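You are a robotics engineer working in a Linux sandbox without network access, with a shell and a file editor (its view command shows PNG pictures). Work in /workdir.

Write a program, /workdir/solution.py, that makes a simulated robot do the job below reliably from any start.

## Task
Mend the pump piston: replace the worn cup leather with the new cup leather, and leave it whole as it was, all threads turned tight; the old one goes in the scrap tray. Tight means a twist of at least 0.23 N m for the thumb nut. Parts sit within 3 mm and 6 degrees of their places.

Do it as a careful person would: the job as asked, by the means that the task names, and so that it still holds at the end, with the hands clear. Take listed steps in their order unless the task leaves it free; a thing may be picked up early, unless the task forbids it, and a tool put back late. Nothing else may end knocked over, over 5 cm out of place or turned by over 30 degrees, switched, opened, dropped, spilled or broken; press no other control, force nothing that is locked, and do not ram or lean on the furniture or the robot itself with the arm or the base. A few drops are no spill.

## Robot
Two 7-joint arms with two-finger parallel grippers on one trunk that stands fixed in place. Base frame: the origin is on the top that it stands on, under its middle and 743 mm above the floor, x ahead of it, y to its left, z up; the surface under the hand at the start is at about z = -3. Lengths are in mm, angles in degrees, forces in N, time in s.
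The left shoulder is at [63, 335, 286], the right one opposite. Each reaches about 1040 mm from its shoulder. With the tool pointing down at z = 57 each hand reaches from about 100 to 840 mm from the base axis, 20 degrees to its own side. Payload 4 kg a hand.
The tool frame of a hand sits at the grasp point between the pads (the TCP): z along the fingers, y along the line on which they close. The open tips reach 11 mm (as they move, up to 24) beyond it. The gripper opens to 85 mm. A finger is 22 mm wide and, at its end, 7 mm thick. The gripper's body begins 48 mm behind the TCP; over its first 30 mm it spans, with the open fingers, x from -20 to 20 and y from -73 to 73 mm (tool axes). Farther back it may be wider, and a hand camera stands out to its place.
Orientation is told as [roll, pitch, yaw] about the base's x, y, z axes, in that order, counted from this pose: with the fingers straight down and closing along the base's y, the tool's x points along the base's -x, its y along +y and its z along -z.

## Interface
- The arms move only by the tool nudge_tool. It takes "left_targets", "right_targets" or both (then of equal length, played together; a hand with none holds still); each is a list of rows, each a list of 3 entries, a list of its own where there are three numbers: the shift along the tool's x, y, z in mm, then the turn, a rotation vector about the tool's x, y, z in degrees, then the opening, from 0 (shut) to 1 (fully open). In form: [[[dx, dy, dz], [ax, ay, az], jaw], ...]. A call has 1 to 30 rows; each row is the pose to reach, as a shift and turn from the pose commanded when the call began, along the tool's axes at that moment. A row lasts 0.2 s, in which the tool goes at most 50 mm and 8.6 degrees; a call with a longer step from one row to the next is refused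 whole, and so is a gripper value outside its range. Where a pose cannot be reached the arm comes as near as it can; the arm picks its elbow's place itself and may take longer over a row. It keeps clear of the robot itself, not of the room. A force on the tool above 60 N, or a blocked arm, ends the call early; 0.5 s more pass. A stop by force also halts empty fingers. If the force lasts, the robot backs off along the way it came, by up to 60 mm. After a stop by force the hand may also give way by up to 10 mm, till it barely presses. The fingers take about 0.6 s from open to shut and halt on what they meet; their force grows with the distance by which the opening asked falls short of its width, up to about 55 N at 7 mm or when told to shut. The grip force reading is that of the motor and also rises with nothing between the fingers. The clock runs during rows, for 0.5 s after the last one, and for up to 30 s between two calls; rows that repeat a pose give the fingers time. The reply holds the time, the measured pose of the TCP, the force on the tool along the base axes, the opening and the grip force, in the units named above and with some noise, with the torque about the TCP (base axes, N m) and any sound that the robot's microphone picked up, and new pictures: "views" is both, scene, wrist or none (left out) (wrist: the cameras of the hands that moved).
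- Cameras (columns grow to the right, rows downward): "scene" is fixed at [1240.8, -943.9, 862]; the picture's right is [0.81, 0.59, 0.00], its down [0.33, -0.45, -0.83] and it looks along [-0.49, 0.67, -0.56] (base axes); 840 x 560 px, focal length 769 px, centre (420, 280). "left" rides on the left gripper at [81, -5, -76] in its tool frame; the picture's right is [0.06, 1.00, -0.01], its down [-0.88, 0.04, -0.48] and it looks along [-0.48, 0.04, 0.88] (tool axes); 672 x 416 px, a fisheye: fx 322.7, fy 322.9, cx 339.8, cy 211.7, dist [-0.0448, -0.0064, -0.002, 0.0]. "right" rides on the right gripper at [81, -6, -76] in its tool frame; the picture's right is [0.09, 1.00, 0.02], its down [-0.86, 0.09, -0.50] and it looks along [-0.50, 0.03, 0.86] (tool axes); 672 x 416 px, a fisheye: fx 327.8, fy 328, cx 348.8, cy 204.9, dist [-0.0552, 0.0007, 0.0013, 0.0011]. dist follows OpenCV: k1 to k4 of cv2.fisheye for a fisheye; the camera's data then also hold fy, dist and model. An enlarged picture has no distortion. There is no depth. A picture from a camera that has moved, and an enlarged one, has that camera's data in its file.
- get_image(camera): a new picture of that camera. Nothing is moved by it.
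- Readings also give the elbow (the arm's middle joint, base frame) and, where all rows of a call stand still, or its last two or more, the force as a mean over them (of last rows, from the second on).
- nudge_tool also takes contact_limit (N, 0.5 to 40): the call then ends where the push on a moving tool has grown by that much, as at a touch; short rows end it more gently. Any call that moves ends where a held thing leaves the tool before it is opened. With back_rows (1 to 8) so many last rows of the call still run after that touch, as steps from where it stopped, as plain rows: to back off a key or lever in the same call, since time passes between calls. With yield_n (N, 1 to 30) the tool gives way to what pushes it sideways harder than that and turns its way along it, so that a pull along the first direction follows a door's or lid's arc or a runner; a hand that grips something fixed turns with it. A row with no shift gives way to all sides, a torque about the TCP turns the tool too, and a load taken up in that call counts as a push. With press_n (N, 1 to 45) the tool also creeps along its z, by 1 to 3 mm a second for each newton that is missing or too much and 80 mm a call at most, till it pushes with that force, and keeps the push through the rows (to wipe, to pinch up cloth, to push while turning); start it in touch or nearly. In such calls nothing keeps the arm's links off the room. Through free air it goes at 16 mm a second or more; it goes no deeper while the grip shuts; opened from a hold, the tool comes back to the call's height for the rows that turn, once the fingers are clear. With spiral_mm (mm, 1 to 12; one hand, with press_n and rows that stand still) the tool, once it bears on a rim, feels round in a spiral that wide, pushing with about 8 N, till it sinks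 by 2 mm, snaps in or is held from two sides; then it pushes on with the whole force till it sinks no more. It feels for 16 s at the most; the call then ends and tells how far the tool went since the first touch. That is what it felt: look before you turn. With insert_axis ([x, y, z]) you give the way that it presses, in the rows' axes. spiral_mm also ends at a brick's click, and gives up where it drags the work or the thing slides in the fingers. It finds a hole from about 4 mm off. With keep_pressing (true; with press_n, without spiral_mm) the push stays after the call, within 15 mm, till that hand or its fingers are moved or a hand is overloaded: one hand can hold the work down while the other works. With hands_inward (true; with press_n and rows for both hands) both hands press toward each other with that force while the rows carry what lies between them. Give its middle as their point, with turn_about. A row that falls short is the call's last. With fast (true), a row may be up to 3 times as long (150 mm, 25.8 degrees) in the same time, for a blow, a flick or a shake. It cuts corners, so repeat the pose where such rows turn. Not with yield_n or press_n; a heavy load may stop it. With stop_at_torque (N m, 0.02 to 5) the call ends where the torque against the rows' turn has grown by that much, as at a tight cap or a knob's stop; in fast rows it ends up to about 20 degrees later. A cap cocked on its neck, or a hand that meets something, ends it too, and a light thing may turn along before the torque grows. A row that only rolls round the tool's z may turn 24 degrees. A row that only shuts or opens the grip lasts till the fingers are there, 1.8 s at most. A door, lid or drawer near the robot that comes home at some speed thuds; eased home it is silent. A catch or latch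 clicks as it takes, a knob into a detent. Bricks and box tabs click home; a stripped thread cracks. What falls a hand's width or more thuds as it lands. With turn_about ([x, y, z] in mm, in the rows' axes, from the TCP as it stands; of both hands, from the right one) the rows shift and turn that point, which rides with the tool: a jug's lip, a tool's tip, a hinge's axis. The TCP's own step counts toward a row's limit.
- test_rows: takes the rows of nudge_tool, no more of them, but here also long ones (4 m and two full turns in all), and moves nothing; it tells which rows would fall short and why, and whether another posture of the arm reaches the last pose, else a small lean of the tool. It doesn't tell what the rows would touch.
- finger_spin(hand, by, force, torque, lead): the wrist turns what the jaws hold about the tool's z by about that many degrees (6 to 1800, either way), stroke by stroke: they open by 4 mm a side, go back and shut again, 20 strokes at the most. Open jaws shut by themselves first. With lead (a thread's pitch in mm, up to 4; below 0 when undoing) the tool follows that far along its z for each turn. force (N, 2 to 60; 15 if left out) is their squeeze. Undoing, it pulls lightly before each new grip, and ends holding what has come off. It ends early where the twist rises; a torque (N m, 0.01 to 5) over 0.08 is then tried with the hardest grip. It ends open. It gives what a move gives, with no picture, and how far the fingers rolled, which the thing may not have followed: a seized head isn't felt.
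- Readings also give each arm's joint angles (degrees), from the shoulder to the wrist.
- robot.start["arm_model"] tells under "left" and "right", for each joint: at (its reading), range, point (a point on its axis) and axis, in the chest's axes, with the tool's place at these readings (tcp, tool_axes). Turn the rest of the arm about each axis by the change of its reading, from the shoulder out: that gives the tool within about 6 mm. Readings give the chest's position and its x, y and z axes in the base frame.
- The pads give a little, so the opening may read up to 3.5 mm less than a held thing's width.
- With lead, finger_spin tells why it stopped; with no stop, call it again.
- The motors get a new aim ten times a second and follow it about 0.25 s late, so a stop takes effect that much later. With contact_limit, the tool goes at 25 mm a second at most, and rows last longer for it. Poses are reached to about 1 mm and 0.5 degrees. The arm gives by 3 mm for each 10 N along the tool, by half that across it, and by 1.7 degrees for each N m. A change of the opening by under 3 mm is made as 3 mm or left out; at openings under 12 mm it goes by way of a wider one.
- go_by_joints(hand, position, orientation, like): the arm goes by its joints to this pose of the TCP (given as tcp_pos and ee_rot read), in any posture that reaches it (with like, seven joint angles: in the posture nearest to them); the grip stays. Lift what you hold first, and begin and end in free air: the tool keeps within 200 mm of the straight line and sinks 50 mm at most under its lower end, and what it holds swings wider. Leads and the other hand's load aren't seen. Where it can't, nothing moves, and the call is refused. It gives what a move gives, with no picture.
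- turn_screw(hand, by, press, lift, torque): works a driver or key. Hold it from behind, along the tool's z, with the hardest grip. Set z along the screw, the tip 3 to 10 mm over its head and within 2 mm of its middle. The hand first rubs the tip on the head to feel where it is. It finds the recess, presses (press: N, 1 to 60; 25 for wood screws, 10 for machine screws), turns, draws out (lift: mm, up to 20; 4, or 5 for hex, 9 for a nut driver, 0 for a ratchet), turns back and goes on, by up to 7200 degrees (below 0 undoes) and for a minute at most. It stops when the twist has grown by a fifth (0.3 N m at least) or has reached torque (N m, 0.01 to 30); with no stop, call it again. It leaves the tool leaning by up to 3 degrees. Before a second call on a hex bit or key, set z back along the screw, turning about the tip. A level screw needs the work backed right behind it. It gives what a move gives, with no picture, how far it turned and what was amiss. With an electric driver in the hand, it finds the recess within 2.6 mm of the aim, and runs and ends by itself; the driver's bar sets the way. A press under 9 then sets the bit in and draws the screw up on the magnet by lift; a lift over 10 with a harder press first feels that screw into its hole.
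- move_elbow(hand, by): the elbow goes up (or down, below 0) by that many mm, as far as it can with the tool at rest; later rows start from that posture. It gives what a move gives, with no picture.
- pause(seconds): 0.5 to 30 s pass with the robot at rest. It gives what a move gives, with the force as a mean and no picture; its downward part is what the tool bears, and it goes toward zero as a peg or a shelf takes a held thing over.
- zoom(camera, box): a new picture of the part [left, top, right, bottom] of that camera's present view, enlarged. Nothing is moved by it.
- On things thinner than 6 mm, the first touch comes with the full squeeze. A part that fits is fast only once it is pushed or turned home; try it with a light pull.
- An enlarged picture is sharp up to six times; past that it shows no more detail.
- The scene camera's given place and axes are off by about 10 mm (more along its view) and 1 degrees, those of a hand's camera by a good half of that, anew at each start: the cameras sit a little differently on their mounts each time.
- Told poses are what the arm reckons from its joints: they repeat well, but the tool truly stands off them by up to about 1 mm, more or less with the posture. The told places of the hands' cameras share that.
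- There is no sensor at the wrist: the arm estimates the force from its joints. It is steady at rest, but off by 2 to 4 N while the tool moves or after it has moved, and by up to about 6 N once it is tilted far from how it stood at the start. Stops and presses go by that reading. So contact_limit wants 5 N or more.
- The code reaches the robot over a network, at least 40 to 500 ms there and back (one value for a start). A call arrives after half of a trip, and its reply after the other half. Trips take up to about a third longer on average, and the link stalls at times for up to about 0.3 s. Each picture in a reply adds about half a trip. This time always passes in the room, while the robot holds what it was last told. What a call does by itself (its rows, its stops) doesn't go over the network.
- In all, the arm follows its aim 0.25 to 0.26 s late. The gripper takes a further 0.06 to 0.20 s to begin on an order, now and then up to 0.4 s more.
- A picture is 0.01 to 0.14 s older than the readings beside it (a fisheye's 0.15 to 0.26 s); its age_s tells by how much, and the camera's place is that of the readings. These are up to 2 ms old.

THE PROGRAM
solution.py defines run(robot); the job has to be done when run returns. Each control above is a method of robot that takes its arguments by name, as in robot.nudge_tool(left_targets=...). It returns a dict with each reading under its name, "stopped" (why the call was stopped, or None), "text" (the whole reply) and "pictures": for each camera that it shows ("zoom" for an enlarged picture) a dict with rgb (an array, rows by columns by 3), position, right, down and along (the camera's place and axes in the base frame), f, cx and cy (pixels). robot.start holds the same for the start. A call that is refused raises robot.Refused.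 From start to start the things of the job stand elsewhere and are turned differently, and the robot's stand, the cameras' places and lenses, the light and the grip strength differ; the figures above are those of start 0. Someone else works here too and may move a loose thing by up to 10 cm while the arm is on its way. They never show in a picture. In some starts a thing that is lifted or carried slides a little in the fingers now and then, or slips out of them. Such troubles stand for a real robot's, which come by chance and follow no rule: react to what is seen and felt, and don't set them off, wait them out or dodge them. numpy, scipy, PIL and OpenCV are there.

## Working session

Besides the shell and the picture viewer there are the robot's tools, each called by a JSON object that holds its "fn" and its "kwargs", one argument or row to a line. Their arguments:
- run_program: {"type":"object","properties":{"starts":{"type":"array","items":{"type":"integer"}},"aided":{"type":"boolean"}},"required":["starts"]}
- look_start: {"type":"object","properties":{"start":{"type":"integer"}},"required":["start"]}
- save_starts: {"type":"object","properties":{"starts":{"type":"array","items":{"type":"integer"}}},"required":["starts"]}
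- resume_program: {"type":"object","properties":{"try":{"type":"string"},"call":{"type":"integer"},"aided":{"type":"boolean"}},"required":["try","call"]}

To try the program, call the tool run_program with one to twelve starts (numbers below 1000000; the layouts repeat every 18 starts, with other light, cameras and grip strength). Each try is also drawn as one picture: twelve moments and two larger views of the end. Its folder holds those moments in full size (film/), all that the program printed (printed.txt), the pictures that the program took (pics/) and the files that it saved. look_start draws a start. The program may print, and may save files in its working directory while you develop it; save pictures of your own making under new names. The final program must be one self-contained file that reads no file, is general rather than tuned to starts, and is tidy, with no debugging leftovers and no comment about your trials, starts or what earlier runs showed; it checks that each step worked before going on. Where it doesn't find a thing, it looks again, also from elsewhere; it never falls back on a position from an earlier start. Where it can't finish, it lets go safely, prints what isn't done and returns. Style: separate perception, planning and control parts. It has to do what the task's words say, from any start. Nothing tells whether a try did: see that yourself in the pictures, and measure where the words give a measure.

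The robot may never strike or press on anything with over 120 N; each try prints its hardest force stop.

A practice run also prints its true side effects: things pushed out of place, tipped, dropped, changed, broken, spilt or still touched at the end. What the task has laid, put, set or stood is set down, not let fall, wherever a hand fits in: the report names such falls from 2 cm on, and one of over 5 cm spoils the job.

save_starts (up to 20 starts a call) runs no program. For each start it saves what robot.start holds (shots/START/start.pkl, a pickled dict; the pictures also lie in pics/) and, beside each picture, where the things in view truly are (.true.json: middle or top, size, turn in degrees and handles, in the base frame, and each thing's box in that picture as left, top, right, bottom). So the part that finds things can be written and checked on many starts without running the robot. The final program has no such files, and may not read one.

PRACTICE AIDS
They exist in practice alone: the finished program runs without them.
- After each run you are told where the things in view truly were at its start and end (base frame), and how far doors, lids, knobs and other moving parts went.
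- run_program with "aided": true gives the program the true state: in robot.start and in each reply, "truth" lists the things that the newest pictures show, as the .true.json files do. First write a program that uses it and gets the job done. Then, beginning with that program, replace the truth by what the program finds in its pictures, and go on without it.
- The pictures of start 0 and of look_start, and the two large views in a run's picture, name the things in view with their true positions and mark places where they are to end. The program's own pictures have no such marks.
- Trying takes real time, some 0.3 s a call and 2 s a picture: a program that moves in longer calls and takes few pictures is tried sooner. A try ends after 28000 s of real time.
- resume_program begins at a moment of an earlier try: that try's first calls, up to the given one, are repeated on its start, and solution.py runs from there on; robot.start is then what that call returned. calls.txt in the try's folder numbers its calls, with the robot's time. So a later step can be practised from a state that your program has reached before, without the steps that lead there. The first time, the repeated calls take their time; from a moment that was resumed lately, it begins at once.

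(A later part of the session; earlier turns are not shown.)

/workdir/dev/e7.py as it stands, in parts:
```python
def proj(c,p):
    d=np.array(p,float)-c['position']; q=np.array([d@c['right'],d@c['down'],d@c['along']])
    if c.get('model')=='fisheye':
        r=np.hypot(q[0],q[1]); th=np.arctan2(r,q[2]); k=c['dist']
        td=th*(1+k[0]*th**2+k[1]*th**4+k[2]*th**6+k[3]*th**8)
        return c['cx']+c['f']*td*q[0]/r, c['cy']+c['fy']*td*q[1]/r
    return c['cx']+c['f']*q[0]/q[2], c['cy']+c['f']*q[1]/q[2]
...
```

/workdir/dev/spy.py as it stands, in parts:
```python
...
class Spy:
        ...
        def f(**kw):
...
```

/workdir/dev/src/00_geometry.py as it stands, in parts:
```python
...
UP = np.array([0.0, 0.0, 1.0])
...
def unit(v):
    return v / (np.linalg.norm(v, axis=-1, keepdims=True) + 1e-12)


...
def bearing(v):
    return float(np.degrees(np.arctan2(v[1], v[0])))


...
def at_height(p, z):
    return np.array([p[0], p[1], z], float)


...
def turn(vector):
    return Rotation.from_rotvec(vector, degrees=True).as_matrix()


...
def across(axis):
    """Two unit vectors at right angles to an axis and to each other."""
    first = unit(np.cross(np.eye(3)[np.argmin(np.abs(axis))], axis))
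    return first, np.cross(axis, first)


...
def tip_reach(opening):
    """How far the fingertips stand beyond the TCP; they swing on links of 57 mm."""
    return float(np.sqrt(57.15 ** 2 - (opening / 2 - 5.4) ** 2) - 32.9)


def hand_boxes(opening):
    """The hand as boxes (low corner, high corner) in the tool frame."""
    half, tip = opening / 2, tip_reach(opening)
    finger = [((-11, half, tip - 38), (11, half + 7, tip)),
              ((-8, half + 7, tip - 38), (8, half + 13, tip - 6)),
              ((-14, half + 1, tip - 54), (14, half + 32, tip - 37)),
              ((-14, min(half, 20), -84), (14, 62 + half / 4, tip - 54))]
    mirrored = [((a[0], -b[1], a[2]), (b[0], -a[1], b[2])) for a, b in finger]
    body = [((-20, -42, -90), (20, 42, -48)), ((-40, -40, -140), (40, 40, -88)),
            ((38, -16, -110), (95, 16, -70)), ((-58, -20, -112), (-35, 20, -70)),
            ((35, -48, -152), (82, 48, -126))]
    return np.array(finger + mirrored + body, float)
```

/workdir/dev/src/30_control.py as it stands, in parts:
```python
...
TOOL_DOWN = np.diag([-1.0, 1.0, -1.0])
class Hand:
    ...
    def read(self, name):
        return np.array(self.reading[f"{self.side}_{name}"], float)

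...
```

View /tmp/m.png

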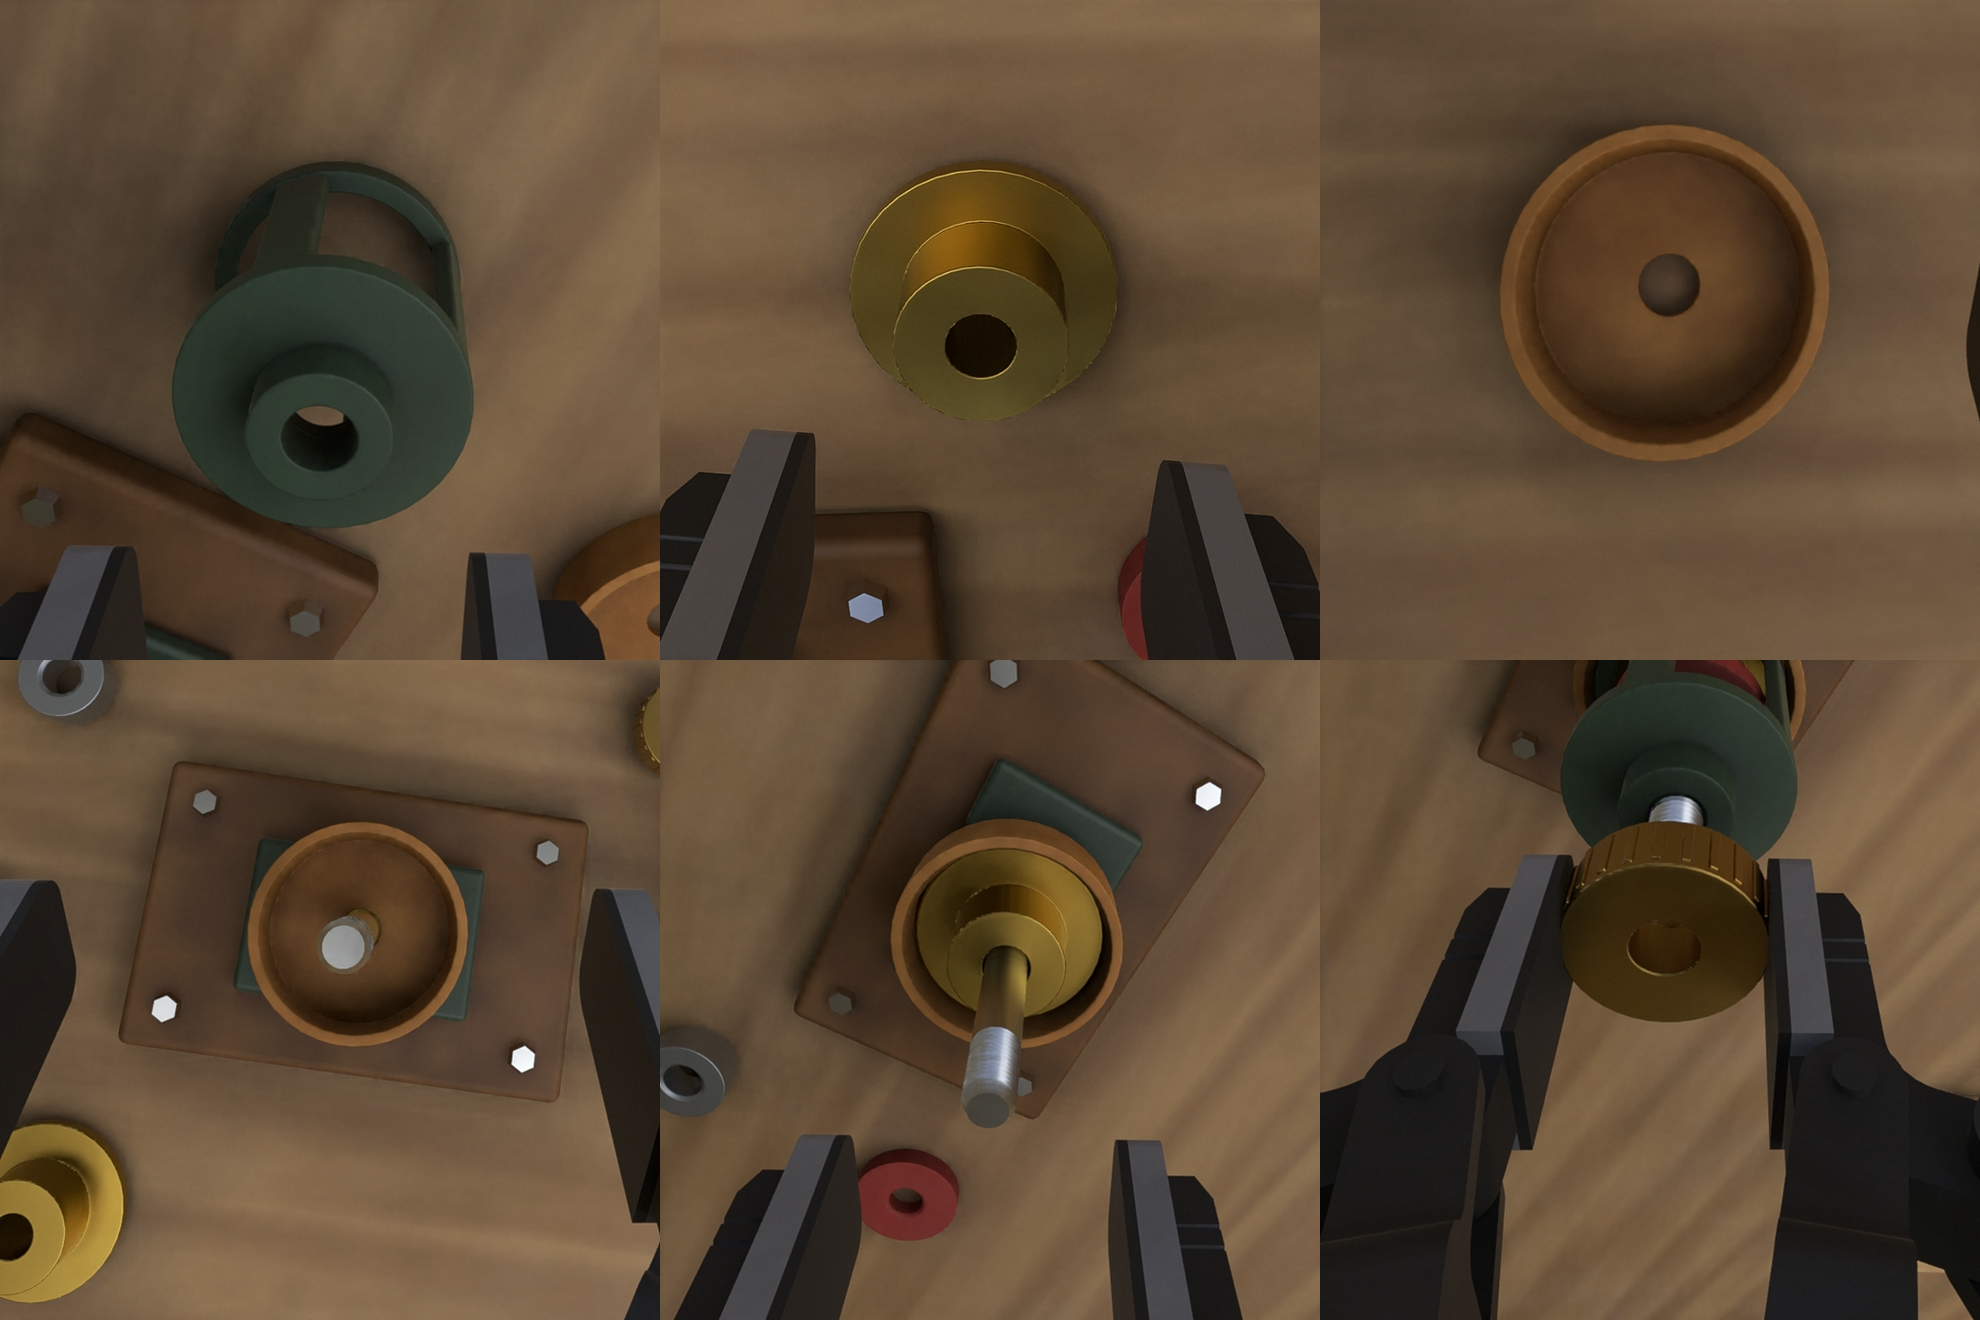

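```bash
cd /workdir && cat > dev/src/10_perception.py <<'E'
# ======================================================================================
# Perception
# ======================================================================================

@dataclass(frozen=True, eq=False)
class View:
    """A picture with its camera, and the hand (TCP, tool axes, opening) that it rides on."""
    picture: dict
    eye: np.ndarray
    axes: np.ndarray
    hand: tuple = None

    @staticmethod
    def of(picture, hand=None):
        axes = np.column_stack([picture[name] for name in ("right", "down", "along")])
        return View(picture, np.array(picture["position"], float), axes, hand)

    def corrected(self, error):
        """The view with its camera shifted and turned along the camera's own axes."""
        return replace(self, eye=self.eye + self.axes @ error[:3], axes=self.axes @ turn(error[3:]))

    def project(self, points):
        lens, q = self.picture, (points - self.eye) @ self.axes
        if lens.get("model") == "fisheye":
            off = np.hypot(q[..., 0], q[..., 1]) + 1e-9
            angle = np.minimum(np.arctan2(off, q[..., 2]), 1.6)
            gain = angle * np.polyval([*lens["dist"][::-1], 1], angle ** 2) / off
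        else:
            gain = 1 / np.maximum(q[..., 2], 1.0)
        return q[..., :2] * gain[..., None] * [lens["f"], lens.get("fy", lens["f"])] + [lens["cx"], lens["cy"]]

    def pixels_per_mm(self, p):
        return self.picture["f"] / np.linalg.norm(p - self.eye)

    @property
    def size(self):
        return np.array(self.picture["rgb"].shape[1::-1])

    def shows(self, points):
        """Which points lie in the picture and not behind the fingers."""
        pixels = self.project(points)
        shown = ((pixels > 2) & (pixels < self.size - 3)).all(-1)
        if self.hand is not None:
            p, axes, opening = self.hand
            eye, ways = (self.eye - p) @ axes, (points - self.eye) @ axes + 1e-9
            for box in finger_boxes(opening):
                ends = (box - eye) / ways[..., None, :]
                shown &= ends.min(-2).max(-1) > np.minimum(ends.max(-2).min(-1), 1)
        return shown

    def lookup(self, image, points):
        pixels = np.clip(np.rint(self.project(points)), 0, self.size - 1).astype(int)
        return image[pixels[..., 1], pixels[..., 0]]

    @cached_property
    def tones(self):
        """The picture on a log scale, on which contrast does not hang on the light."""
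        return cv2.GaussianBlur(np.log(np.float32(self.picture["rgb"]) + 12), (0, 0), 1.0)

    @cached_property
    def edges(self):
        """Per pixel a complex number: its size tells how clear an edge is, its angle is twice the edge normal's."""
        slope = cv2.Scharr(self.tones, -1, 1, 0) / 32 + 1j * cv2.Scharr(self.tones, -1, 0, 1) / 32
        power = (np.abs(slope) ** 2).sum(-1)
        return (slope ** 2).sum(-1) / (power + 4 * np.median(power) + 2e-4)

    def normals(self, points, tangents):
        along = unit(self.project(points + 0.1 * tangents) - self.project(points))
        return along[:, ::-1] * [1, -1]


@dataclass(frozen=True, eq=False)
class Solid:
    """Tubes on a common axis; each row holds inner radius, outer radius, low end and high end."""
    tubes: np.ndarray
    foot: np.ndarray
    axis: np.ndarray

    @property
    def radius(self):
        return self.tubes[:, 1].max()

    @property
    def height(self):
        return self.tubes[:, 3].max()

    def at(self, height):
        return self.foot + height * self.axis

    @property
    def middle(self):
        return self.at((self.tubes[:, 2].min() + self.height) / 2)

    def moved(self, shift, rotation=np.eye(3), about=np.zeros(3)):
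        return Solid(self.tubes, about + shift + rotation @ (self.foot - about), rotation @ self.axis)

    def outline(self, eye, spacing):
        """Points and tangents of the rims and flanks that can be seen from a place."""
        first, second = across(self.axis)
        to_eye = np.array([first, second]) @ (eye - self.foot)
        points, tangents = [], []
        for inner, outer, low, high in self.tubes:
            for radius, height in itertools.product((inner, outer), (low, high)):
                angles = np.linspace(0, 2 * np.pi, int(2 * np.pi * radius / spacing), endpoint=False)
                spokes = np.outer(np.cos(angles), first) + np.outer(np.sin(angles), second)
                points.append(self.at(height) + radius * spokes)
                tangents.append(np.cross(self.axis, spokes))
            if np.linalg.norm(to_eye) > 1.3 * outer:
                heights = np.arange(low + spacing / 2, high, spacing)
                for side in (-1, 1):
                    angle = np.radians(bearing(to_eye)) + side * np.arccos(outer / np.linalg.norm(to_eye))
                    points.append(self.at(heights[:, None]) + outer * (np.cos(angle) * first + np.sin(angle) * second))
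                    tangents.append(np.tile(self.axis, (len(heights), 1)))
        points, tangents = np.vstack(points), np.vstack(tangents)
        seen = ~self.hides(points, eye)
        return points[seen], tangents[seen]

    def hides(self, points, eye, skin=0.15):
        frame = np.array([*across(self.axis), self.axis])
        start, way = (points - self.foot) @ frame.T, (eye - points) @ frame.T + 1e-9
        nearest = -(start[:, :2] * way[:, :2]).sum(1) / (way[:, :2] ** 2).sum(1)
        hidden = np.zeros(len(points), bool)
        for inner, outer, low, high in self.tubes:
            ends = np.sort(np.clip((np.array([[low + skin], [high - skin]]) - start[:, 2]) / way[:, 2], 0, 1), 0)
            shares = np.vstack([ends, np.clip(nearest, *ends)])
            radii = np.linalg.norm(start[:, :2] + shares[..., None] * way[:, :2], axis=-1)
            hidden |= (ends[1] > ends[0]) & (radii.min(0) < outer - skin) & (radii.max(0) > inner + skin)
        return hidden


def shown_outline(view, solid, spacing):
    """The outline's points that a view shows, their normals in the picture, and their share."""
    points, tangents = solid.outline(view.eye, spacing)
    shown = view.shows(points)
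    return points[shown], view.normals(points[shown], tangents[shown]), shown.mean()


def agreement(view, solid, shifts=np.zeros((1, 3)), spacing=1.0):
    """How well the picture's edges follow the solid's outline, from 0 to 1, for each shift."""
    points, normals, share = shown_outline(view, solid, spacing)
    if share < 0.4:
        return np.zeros(len(shifts))
    found = view.lookup(view.edges, points + shifts[:, None])
    return (found * (normals[:, 0] - 1j * normals[:, 1]) ** 2).real.mean(1)


def nearest_edges(view, pixels, normals, reach):
    """How far along its normal the likeliest edge lies from each pixel, and how clear it is."""
    steps = np.arange(-2 * reach, 2 * reach + 0.1, 0.25)
    track = np.float32(pixels[:, None] + steps[:, None] * normals[:, None])
    profile = cv2.remap(view.tones, track, None, cv2.INTER_CUBIC, borderMode=cv2.BORDER_REPLICATE)
    slope = np.linalg.norm(ndimage.gaussian_filter1d(profile, 2, axis=1, order=1, mode="nearest"), axis=2) / 0.25
    crest = slope >= ndimage.maximum_filter1d(slope, 7, axis=1)
    merit = crest * slope ** 2 / (slope ** 2 + 0.04 ** 2) * np.exp(-0.5 * (steps / reach) ** 2)
    return steps[merit.argmax(1)], merit.max(1)


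def fitted(view, solid, play=(5, 5, 5), lean=0.01):
    """The solid moved onto the picture's edges; play and lean tell how far off it may be."""
    grain, spread = view.pixels_per_mm(solid.middle), np.array([*play, lean, lean])
    total = np.zeros(5)
    hinges = np.array(across(solid.axis))
    for reach in (1.5, 1.2, 0.8, 0.5, 0.4):
        points, normals, _ = shown_outline(view, solid, 1.0)
        if len(points) < 20:
            break
        pixels, about = view.project(points), solid.at(solid.height)
        gaps, clarity = nearest_edges(view, pixels, normals, max(reach * grain, 1.0))

        def misfit(x):
            moved = about + x[:3] + (points - about) @ turn(x[3:] @ hinges).T
            miss = (((view.project(moved) - pixels) * normals).sum(1) - gaps) / max(0.3 * reach * grain, 0.4)
            return np.r_[np.sign(miss) * np.sqrt(0.2 * clarity * np.log1p(miss ** 2)), (total + x) / spread]

        step = least_squares(misfit, np.zeros(5), method="lm", max_nfev=60).x
        solid, total = solid.moved(step[:3], turn(step[3:] @ hinges), about), total + step
    return solid


E
python - <<'E'
import re
p='/workdir/dev/src/00_geometry.py'; s=open(p).read()
i=s.index('def hand_boxes')
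s=s[:i]+'''def finger_boxes(opening):
    """The fingers and the palm as boxes (low corner, high corner) in the tool frame."""
    half, tip = opening / 2, tip_reach(opening)
    finger = [((-11, half, tip - 38), (11, half + 7, tip)),
              ((-8, half + 7, tip - 38), (8, half + 13, tip - 6)),
              ((-14, half + 1, tip - 54), (14, half + 32, tip - 37)),
              ((-14, min(half, 20), -84), (14, 62 + half / 4, tip - 54))]
    mirrored = [((a[0], -b[1], a[2]), (b[0], -a[1], b[2])) for a, b in finger]
    return np.array(finger + mirrored + [((-20, -42, -90), (20, 42, -48))], float)


BODY_BOXES = np.array([((-40, -40, -140), (40, 40, -88)), ((38, -16, -110), (95, 16, -70)),
                       ((-58, -20, -112), (-35, 20, -70)), ((35, -48, -152), (82, 48, -126))], float)


'''
open(p,'w').write(s)
E
cat > dev/off.py <<'E'
import glob,pickle,sys,time
exec(''.join(open(f).read() for f in sorted(glob.glob('/workdir/dev/src/*.py'))))
np.set_printoptions(precision=2,suppress=True,linewidth=200)
def load(run):
    m=pickle.load(open(f'/workdir/runs/{run}/meta.pkl','rb')); f=sorted(glob.glob(f'/workdir/runs/{run}/pics/*.png'),key=lambda x:int(x.split('/')[-1].split('_')[0]))[3:]
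    for x,p in zip(m,f):
        x['file']=p; x['T']={t['name']:t for t in (x['truth'] or [])[::-1]}
    return m
def view(x):
    pic=dict(x['pic'],rgb=cv2.imread(x['file'])[...,::-1].copy()); s=x['cam']; r=x['read']
    hand=None if s=='scene' else (np.array(r[s+'_tcp_pos']),Rotation.from_euler('xyz',r[s+'_ee_rot'],degrees=True).as_matrix()@TOOL_DOWN,r[s+'_width'])
    return View.of(pic,hand)
def draw(v,*solids,k=1,im=None):
    if im is None: im=cv2.resize(v.picture['rgb'][...,::-1].copy(),None,fx=k,fy=k,interpolation=cv2.INTER_CUBIC)
    for s in solids:
        p,n,_=shown_outline(v,s,1.5)
        for q in v.project(p): cv2.circle(im,tuple(np.int32(((q+.5)*k-.5)*16)),12,(255,255,0),-1,cv2.LINE_AA,4)
    return im
def mont(ims,cols,w,out='/tmp/m.png'):
    ims=[cv2.resize(i,(w,int(i.shape[0]*w/i.shape[1])),interpolation=cv2.INTER_AREA) for i in ims]; h=max(i.shape[0] for i in ims)
    M=np.zeros((h*((len(ims)-1)//cols+1),w*cols,3),np.uint8)
    for k,i in enumerate(ims): M[k//cols*h:k//cols*h+i.shape[0],k%cols*w:k%cols*w+w]=i
    cv2.imwrite(out,M)
E
cat > dev/t1.py <<'E'
exec(open('/workdir/dev/off.py').read())
TB={'thumb nut':[(5.5,15.4,0,14.3)],'valve cage':[(19.5,22.5,0,4),(5.5,22.5,45,49),(5.5,10.5,49,59)],'valve weight':[(5.5,12.5,0,12.4)],'valve rubber':[(5.5,17.5,0,7.8)],'brass follower':[(5.5,22.5,0,5.8),(5.5,13.4,5.8,23)],'new cup leather':[(24.5,27.5,0,16.4),(5.5,24.5,0,3.7)]}
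TB['worn cup leather']=TB['new cup leather']
ims=[]
for run,S in (('016_start8',1.036),):
  for x in load(run):
    w,_,n=x['tag'].partition(' ')
    if w in('parked','table','over') and x['kind']=='zoom' and n in x['T']:
        v=view(x); t=x['T'][n]; s=Solid(np.array(TB[n])*S,at_height(t['centre'],t['foot_top_z'][0]),UP)
        t0=time.time()
        g=np.mgrid[-12:12.1:.5,-12:12.1:.5,0:1].reshape(3,-1).T
        a=agreement(v,s,g,2); s=s.moved(g[a.argmax()]); t1=time.time(); f=fitted(v,s)
        print(x['tag'],x['cam'],g[a.argmax()],a.max(),f.foot-s.foot,agreement(v,f),round(t1-t0,2),round(time.time()-t1,2))
        if w!='parked':
            c=v.project(f.middle).astype(int); im=draw(v,f); ims.append(cv2.getRectSubPix(im,(480,480),tuple(map(float,c))))
mont(ims,4,480)
E
python dev/t1.py
```

```text
parked thumb nut right [-2.  2.  0.] 0.5093941398344733 [-3.41 -1.47 -6.44] [0.79] 0.07 0.03
parked valve cage right [-1.  1.  0.] 0.3829227972693381 [-3.89 -0.53 -6.3 ] [0.69] 0.1 0.07
parked valve weight right [-2.  1.  0.] 0.5036059464864874 [-3.6  -0.74 -7.2 ] [0.8] 0.05 0.03
parked valve rubber right [-2.5  2.   0. ] 0.5965327782167238 [-3.51 -1.97 -8.34] [0.87] 0.05 0.03
parked brass follower left [ 0. -1.  0.] 0.7325428061162553 [-0.01  0.42 -0.65] [0.78] 0.06 0.04
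table new cup leather right [-3.  0.  0.] 0.5477412117585142 [0.12 0.03 0.02] [0.55] 0.07 0.06
over new cup leather right [-1.5 -0.5  0. ] 0.38958239372895853 [ 0.32 -0.42 -2.05] [0.44] 0.06 0.07
table brass follower right [-2.5  3.   0. ] 0.5376778133092885 [-2.54 -2.24 -6.17] [0.79] 0.06 0.05
over brass follower right [-3.  1.  0.] 0.3484791480234237 [-3.27 -0.9  -7.28] [0.82] 0.05 0.04
table valve rubber right [-2.   2.5  0. ] 0.5382551399513565 [-3.99 -2.45 -7.92] [0.85] 0.05 0.04
over valve rubber right [0. 4. 0.] 0.2926491141129405 [-2.09 -1.14 -2.18] [0.32] 0.04 0.04
table valve weight right [-1.5  1.5  0. ] 0.4947119216285107 [-3.81 -1.   -6.68] [0.8] 0.05 0.03
over valve weight right [-1.5  2.5  0. ] 0.4298422913779348 [-4.03 -2.46 -6.5 ] [0.71] 0.04 0.04
table valve cage right [-1.  1.  0.] 0.37432150693992167 [-4.15 -0.46 -6.79] [0.68] 0.09 0.09
over valve cage right [-5.   0.5  0. ] 0.3495057002597649 [-0.69 -0.31 -1.73] [0.37] 0.08 0.07
table thumb nut right [-2.5  3.5  0. ] 0.430899914445184 [-3.17 -2.82 -6.43] [0.78] 0.05 0.04
over thumb nut right [1.  1.5 0. ] 0.29804249004103817 [-0.98  0.02 -1.16] [0.35] 0.04 0.04
```

View /tmp/m.png

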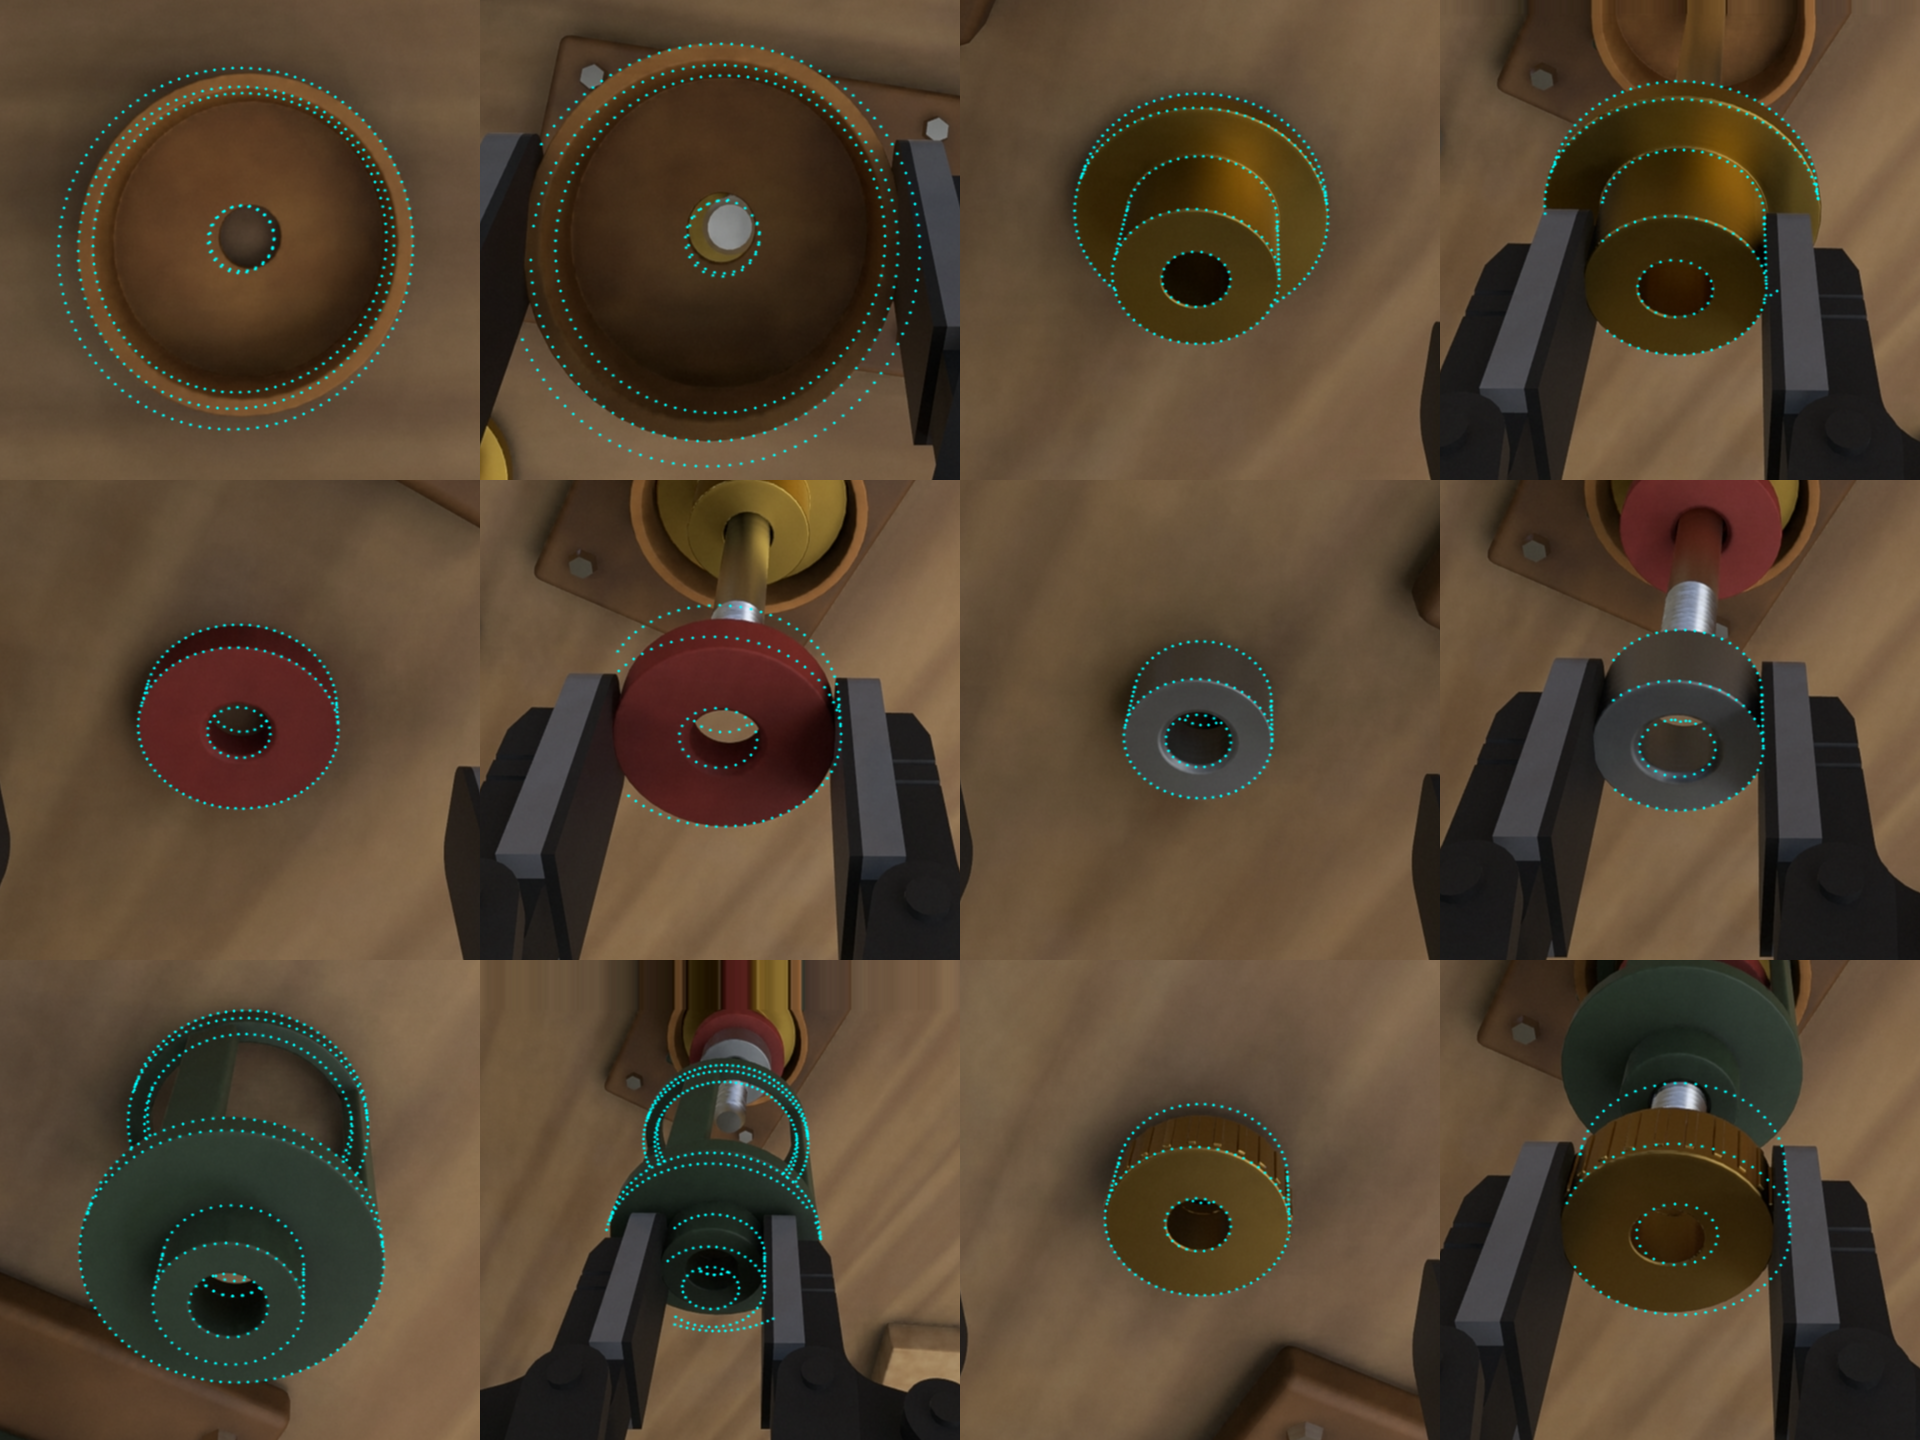

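```bash
cd /workdir && python - <<'E'
p='/workdir/dev/src/10_perception.py'; s=open(p).read()
s=s.replace('''    """A picture with its camera, and the hand (TCP, tool axes, opening) that it rides on."""
    picture: dict
    eye: np.ndarray
    axes: np.ndarray
    hand: tuple = None
''','''    """A picture with its camera, the hand (TCP, axes, opening) that it rides on, and solids in the way."""
    picture: dict
    eye: np.ndarray
    axes: np.ndarray
    hand: tuple = None
    cover: tuple = ()
''')
s=s.replace('''    def project(self, points):''','''    def past(self, *solids):
        """The view, with these solids known to hide what is behind them."""
        return replace(self, cover=solids)

    def coarsened(self, p, pixels_per_mm):
        """The view with its picture shrunk to so many pixels a millimetre at a place."""
        lens, by = self.picture, pixels_per_mm / self.pixels_per_mm(p)
        if by >= 1:
            return self
        rgb = cv2.resize(lens["rgb"], None, fx=by, fy=by, interpolation=cv2.INTER_AREA)
        return replace(self, picture=dict(lens, rgb=rgb, f=by * lens["f"], fy=by * lens.get("fy", lens["f"]),
                                          cx=by * (lens["cx"] + 0.5) - 0.5, cy=by * (lens["cy"] + 0.5) - 0.5))

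    def project(self, points):''')
s=s.replace('''        """Which points lie in the picture and not behind the fingers."""''','''        """Which points lie in the picture, and neither behind the fingers nor behind its cover."""''')
s=s.replace('''        if self.hand is not None:
            p, axes''','''        for solid in self.cover:
            shown &= ~solid.hides(points, self.eye)
        if self.hand is not None:
            p, axes''')
i=s.index('def fitted')
s=s[:i]+'''def edge_misfit(view, solid, reach):
    """Pair the outline with edges within reach; gives the misfit as a function of view and solid."""
    points, normals, _ = shown_outline(view, solid, 1.0)
    if len(points) < 10:
        return lambda *_: np.zeros(0)
    reach = max(reach * view.pixels_per_mm(solid.middle), 1.2)
    pixels = view.project(points)
    gaps, clarity = nearest_edges(view, pixels, normals, reach)

    def misfit(new_view, new):
        rotation = turn(np.degrees(np.cross(solid.axis, new.axis)))
        moved = new.foot + new.radius / solid.radius * (points - solid.foot) @ rotation.T
        miss = (((new_view.project(moved) - pixels) * normals).sum(1) - gaps) / (0.3 * reach)
        return np.sign(miss) * np.sqrt(0.2 * clarity * np.log1p(miss ** 2))

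    return misfit


def adjusted(build, x, spread):
    """The numbers x for which the (view, solid) pairs of build(x) lie best on the pictures' edges."""
    first = x
    for reach in (1.5, 1.1, 0.8, 0.5, 0.4):
        misfits = [edge_misfit(view, solid, reach) for view, solid in build(x)]
        x = least_squares(lambda x: np.concatenate([(x - first) / spread] + [
            misfit(*pair) for misfit, pair in zip(misfits, build(x))]), x, max_nfev=8).x
    return x


def fitted(view, solid, rise=8.0, lean=0.01):
    """The solid moved onto the picture's edges; rise and lean tell how far off its height and axis may be."""
    hinges = np.array(across(solid.axis))

    def moved(x):
        return solid.moved(x[:3], turn(x[3:] @ hinges), solid.middle)

    return moved(adjusted(lambda x: [(view, moved(x))], np.zeros(5), np.array([8, 8, rise, lean, lean])))


def clearness(view, solid):
    """How clearly the picture shows the solid just there, from 0 to 1."""
    return float(agreement(view.coarsened(solid.middle, 3.0), solid)[0])


def span(reach, step):
    return step * np.arange(-int(reach / step), int(reach / step) + 1)


def best_apart(places, scores, count, gap):
    """The indices of the best places that keep a gap between them."""
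    scores, chosen = scores.astype(float), []
    while len(chosen) < count and scores.max() > 0:
        chosen.append(scores.argmax())
        scores[np.linalg.norm(places - places[chosen[-1]], axis=1) < gap] = 0
    return chosen


def located(view, solid, reach, rise, lean=0.01):
    """The solid where the picture shows it best, within reach sideways and rise in height."""
    sight = solid.middle - view.eye
    slant = sight / max(abs(sight[2]), 0.3 * np.linalg.norm(sight))
    sideways = np.array([(x, y, 0) for x in span(reach, 1.0) for y in span(reach, 1.0)])
    depths = span(rise, 0.8 * np.linalg.norm(sight) / solid.radius / np.linalg.norm(slant))
    shifts = np.vstack([sideways + depth * slant for depth in depths])
    scores = agreement(view.coarsened(solid.middle, 1.5), solid, shifts, 3.0)
    tries = [fitted(view, solid.moved(shifts[k]), rise, lean) for k in best_apart(shifts, scores, 3, 2.5)]
    return max(tries or [solid], key=lambda found: clearness(view, found))


'''
open(p,'w').write(s)
E
cat > dev/t2.py <<'E'
exec(open('/workdir/dev/off.py').read())
NUT=np.array([(5.5,15.2,2.5,14.3)])+[0,0,95.2,95.2]
REST=np.vstack([np.array([(5.5,22.5,45,49),(5.5,10.5,49,59)])+[0,0,36.3,36.3],np.array([(24.5,27.5,8,16.4)])+[0,0,26.8,26.8]])
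ALL=np.vstack([NUT,REST])
def calibrate(views,guess):
    seen=[located(v,Solid(ALL*1.03,guess,UP),12,20,1.0) for v in views]
    cl=[clearness(v,s) for v,s in zip(views,seen)]
    rays=[(s.at(100*1.03)-v.eye)@v.axes/1.03 for v,s in zip(views,seen)]
    spread=np.array([5,5,8,.7,.7,.7,50,50,50,.06])
    x0=np.r_[np.zeros(6),guess,1.03]
    def mis(x):
        r=[]
        for v,ray in zip(views,rays):
            c=v.corrected(x[:6]); d=(x[6:9]+UP*100*x[9]-c.eye)@c.axes-ray*x[9]; r.append((d-0.8*unit(ray)*(d@unit(ray)))/0.3)
        return np.concatenate(r+[(x-x0)/spread])
    x=least_squares(mis,x0,loss='soft_l1').x; x1=x
    def build(x):
        nut,rest=Solid(NUT*x[9],x[6:9]+UP*x[10],UP),Solid(REST*x[9],x[6:9],UP); o=[]
        for v in views:
            c=v.corrected(x[:6]); o+=[(c,nut),(c.past(nut),rest)]
        return o
    x=adjusted(build,np.r_[x,0],np.r_[spread,2])
    return x1,x,cl,build(x)
if __name__=='__main__':
  ims=[]; out={}
  for run in ['012_start1','012_start3']+['015_start%d'%k for k in (2,3,5,7,10,13)]+['016_start%d'%k for k in (4,8,9)]:
    m=load(run); T={}
    for x in m[::-1]: T.update(x['T'])
    z0=T['new cup leather']['foot_top_z'][0]; true=at_height(np.mean([T[n]['centre'] for n in ('thumb nut','valve cage')],0),z0)
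    for cam in ('right','left'):
        V=[view(x) for x in m if x['tag'].startswith('calib') and x['kind']=='zoom' and x['cam']==cam]
        if len(V)<3: continue
        t0=time.time(); x1,x,cl,B=calibrate(V,at_height(true,-4)); out[run,cam]=x
        print(run,cam[0],len(V),'vec',x1[6:9]-true,round(x1[9],3),'joint',x[:6],x[6:9]-true,x[9:].round(3).tolist(),'nut top',round(x[8]+109.5*x[9]+x[10],1),T['thumb nut']['foot_top_z'][1],'cage',round(x[8]+95.3*x[9],1),T['valve cage']['foot_top_z'][1],'cl %.2f %.2f'%(min(cl),np.mean([clearness(*b) for b in B])),round(time.time()-t0,1))
        if run=='016_start8': ims+=[draw(B[k+1][0],B[k+1][1],im=draw(*B[k])) for k in range(0,12,2)]
  mont(ims,3,600); pickle.dump(out,open('/tmp/cal.pkl','wb'))
E
python dev/t2.py
```

```text
012_start1 r 7 vec [-0.01  0.35  2.34] 1.033 joint [ 1.97 -0.39 15.93 -0.47  0.11 -0.34] [0.08 0.43 0.44] [1.035, 1.743] nut top 106.5 107.0 cage 90.1 90.0 cl 0.73 0.80 4.2
012_start1 l 7 vec [0.55 0.17 2.85] 1.032 joint [ 2.97  2.27 -0.44  0.07  0.1   0.28] [0.43 0.17 1.41] [1.034, 2.053] nut top 107.7 107.0 cage 90.9 90.0 cl 0.76 0.77 4.1
012_start3 r 5 vec [-0.24 -0.1   0.07] 1.08 joint [ 2.79  0.61  5.93 -0.27  0.27  0.6 ] [-0.14 -0.11 -4.29] [1.087, 0.261] nut top 109.0 114.0 cage 93.3 98.0 cl 0.73 0.77 3.0
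012_start3 l 7 vec [-0.39  0.07  4.69] 1.08 joint [-4.43  2.55 10.64  0.81  0.4   0.22] [-0.35  0.09  1.66] [1.087, 0.605] nut top 115.3 114.0 cage 99.3 98.0 cl 0.65 0.77 3.9
015_start2 r 7 vec [-0.48 -0.11  3.86] 1.045 joint [ 0.75  2.37 -0.38  0.21 -0.02  0.34] [-0.4  -0.26  0.81] [1.051, 2.771] nut top 113.7 114.0 cage 96.0 96.0 cl 0.66 0.81 4.0
015_start2 l 7 vec [0.12 0.59 4.42] 1.053 joint [ 2.58  0.33 -1.61  0.15 -0.06 -0.19] [0.22 0.64 0.39] [1.059, 3.507] nut top 114.9 114.0 cage 96.4 96.0 cl 0.66 0.78 4.1
015_start3 r 7 vec [-0.22  0.2   0.8 ] 1.087 joint [ 1.68  2.86  0.91 -0.3   0.73  0.17] [-0.16  0.17  0.4 ] [1.092, 0.341] nut top 114.3 114.0 cage 98.4 98.0 cl 0.73 0.78 4.2
015_start3 l 7 vec [-0.25 -0.06  0.22] 1.083 joint [-3.42  0.7  11.82  0.36 -0.02 -0.01] [-0.34  0.03  0.41] [1.087, 0.258] nut top 113.7 114.0 cage 98.0 98.0 cl 0.71 0.77 4.2
015_start5 r 7 vec [0.62 1.11 0.68] 0.984 joint [ 3.94 -5.66  2.12 -0.39  0.44 -0.38] [ 0.69  1.25 -0.87] [0.989, 1.465] nut top 103.8 104.0 cage 88.3 89.0 cl 0.65 0.75 4.1
015_start5 l 7 vec [-0.9   0.37  2.17] 0.981 joint [-2.95 -2.22  8.74 -0.29 -0.01 -0.17] [-0.83  0.36  0.37] [0.981, 1.81] nut top 104.6 104.0 cage 88.9 89.0 cl 0.72 0.78 4.0
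015_start7 r 7 vec [0.35 0.56 2.05] 1.101 joint [ 2.3   0.51 -4.37 -0.67  0.5  -0.55] [ 0.49  0.58 -0.74] [1.108, 2.677] nut top 120.3 121.0 cage 101.9 103.0 cl 0.60 0.74 4.1
015_start7 l 7 vec [0.04 0.11 2.63] 1.102 joint [ 7.05  2.36 -2.83  0.08 -0.08 -0.53] [0.12 0.06 0.12] [1.106, 2.792] nut top 121.1 121.0 cage 102.6 103.0 cl 0.72 0.79 3.9
015_start10 r 7 vec [-0.3  -0.28  2.21] 0.966 joint [ 0.21  0.58  1.42 -0.24 -0.45  0.17] [-0.35 -0.35  1.89] [0.969, 0.258] nut top 99.3 97.0 cage 85.3 83.0 cl 0.69 0.77 3.9
015_start10 l 7 vec [0.53 0.19 1.77] 0.967 joint [-5.06 -0.12 -3.91  0.16  0.31 -0.23] [0.58 0.18 1.07] [0.969, 0.467] nut top 98.7 97.0 cage 84.5 83.0 cl 0.74 0.78 3.8
015_start13 r 3 vec [ 1.15  2.36 -1.93] 1.006 joint [ 0.41  0.01 -3.79  0.37  0.13 -0.03] [ 0.74  1.36 -1.39] [0.997, 1.879] nut top 109.6 111.0 cage 93.6 94.0 cl 0.78 0.83 1.5
015_start13 l 7 vec [ 1.17 -0.14  1.29] 0.988 joint [ 2.76 -3.99  5.92  0.1  -0.43 -0.81] [ 1.26 -0.09 -0.63] [0.991, 1.876] nut top 109.8 111.0 cage 93.8 94.0 cl 0.72 0.79 3.9
016_start4 r 7 vec [0.64 0.12 1.17] 0.996 joint [ 3.64 -5.32  3.28  0.22 -0.72 -0.15] [0.57 0.31 0.21] [0.996, 1.245] nut top 106.5 106.0 cage 91.1 91.0 cl 0.67 0.77 3.9
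016_start8 r 7 vec [0.38 0.71 0.95] 1.025 joint [ 4.36 -0.67 -5.87  0.12 -0.59  0.57] [0.35 0.7  0.48] [1.025, 0.925] nut top 105.7 106.0 cage 90.2 90.0 cl 0.70 0.78 4.3
016_start9 r 7 vec [-0.82  1.01  1.24] 1.02 joint [0.96 0.39 4.55 0.11 0.23 0.55] [-0.83  1.13  0.17] [1.022, 0.949] nut top 111.0 111.0 cage 95.6 95.0 cl 0.77 0.81 4.2
```

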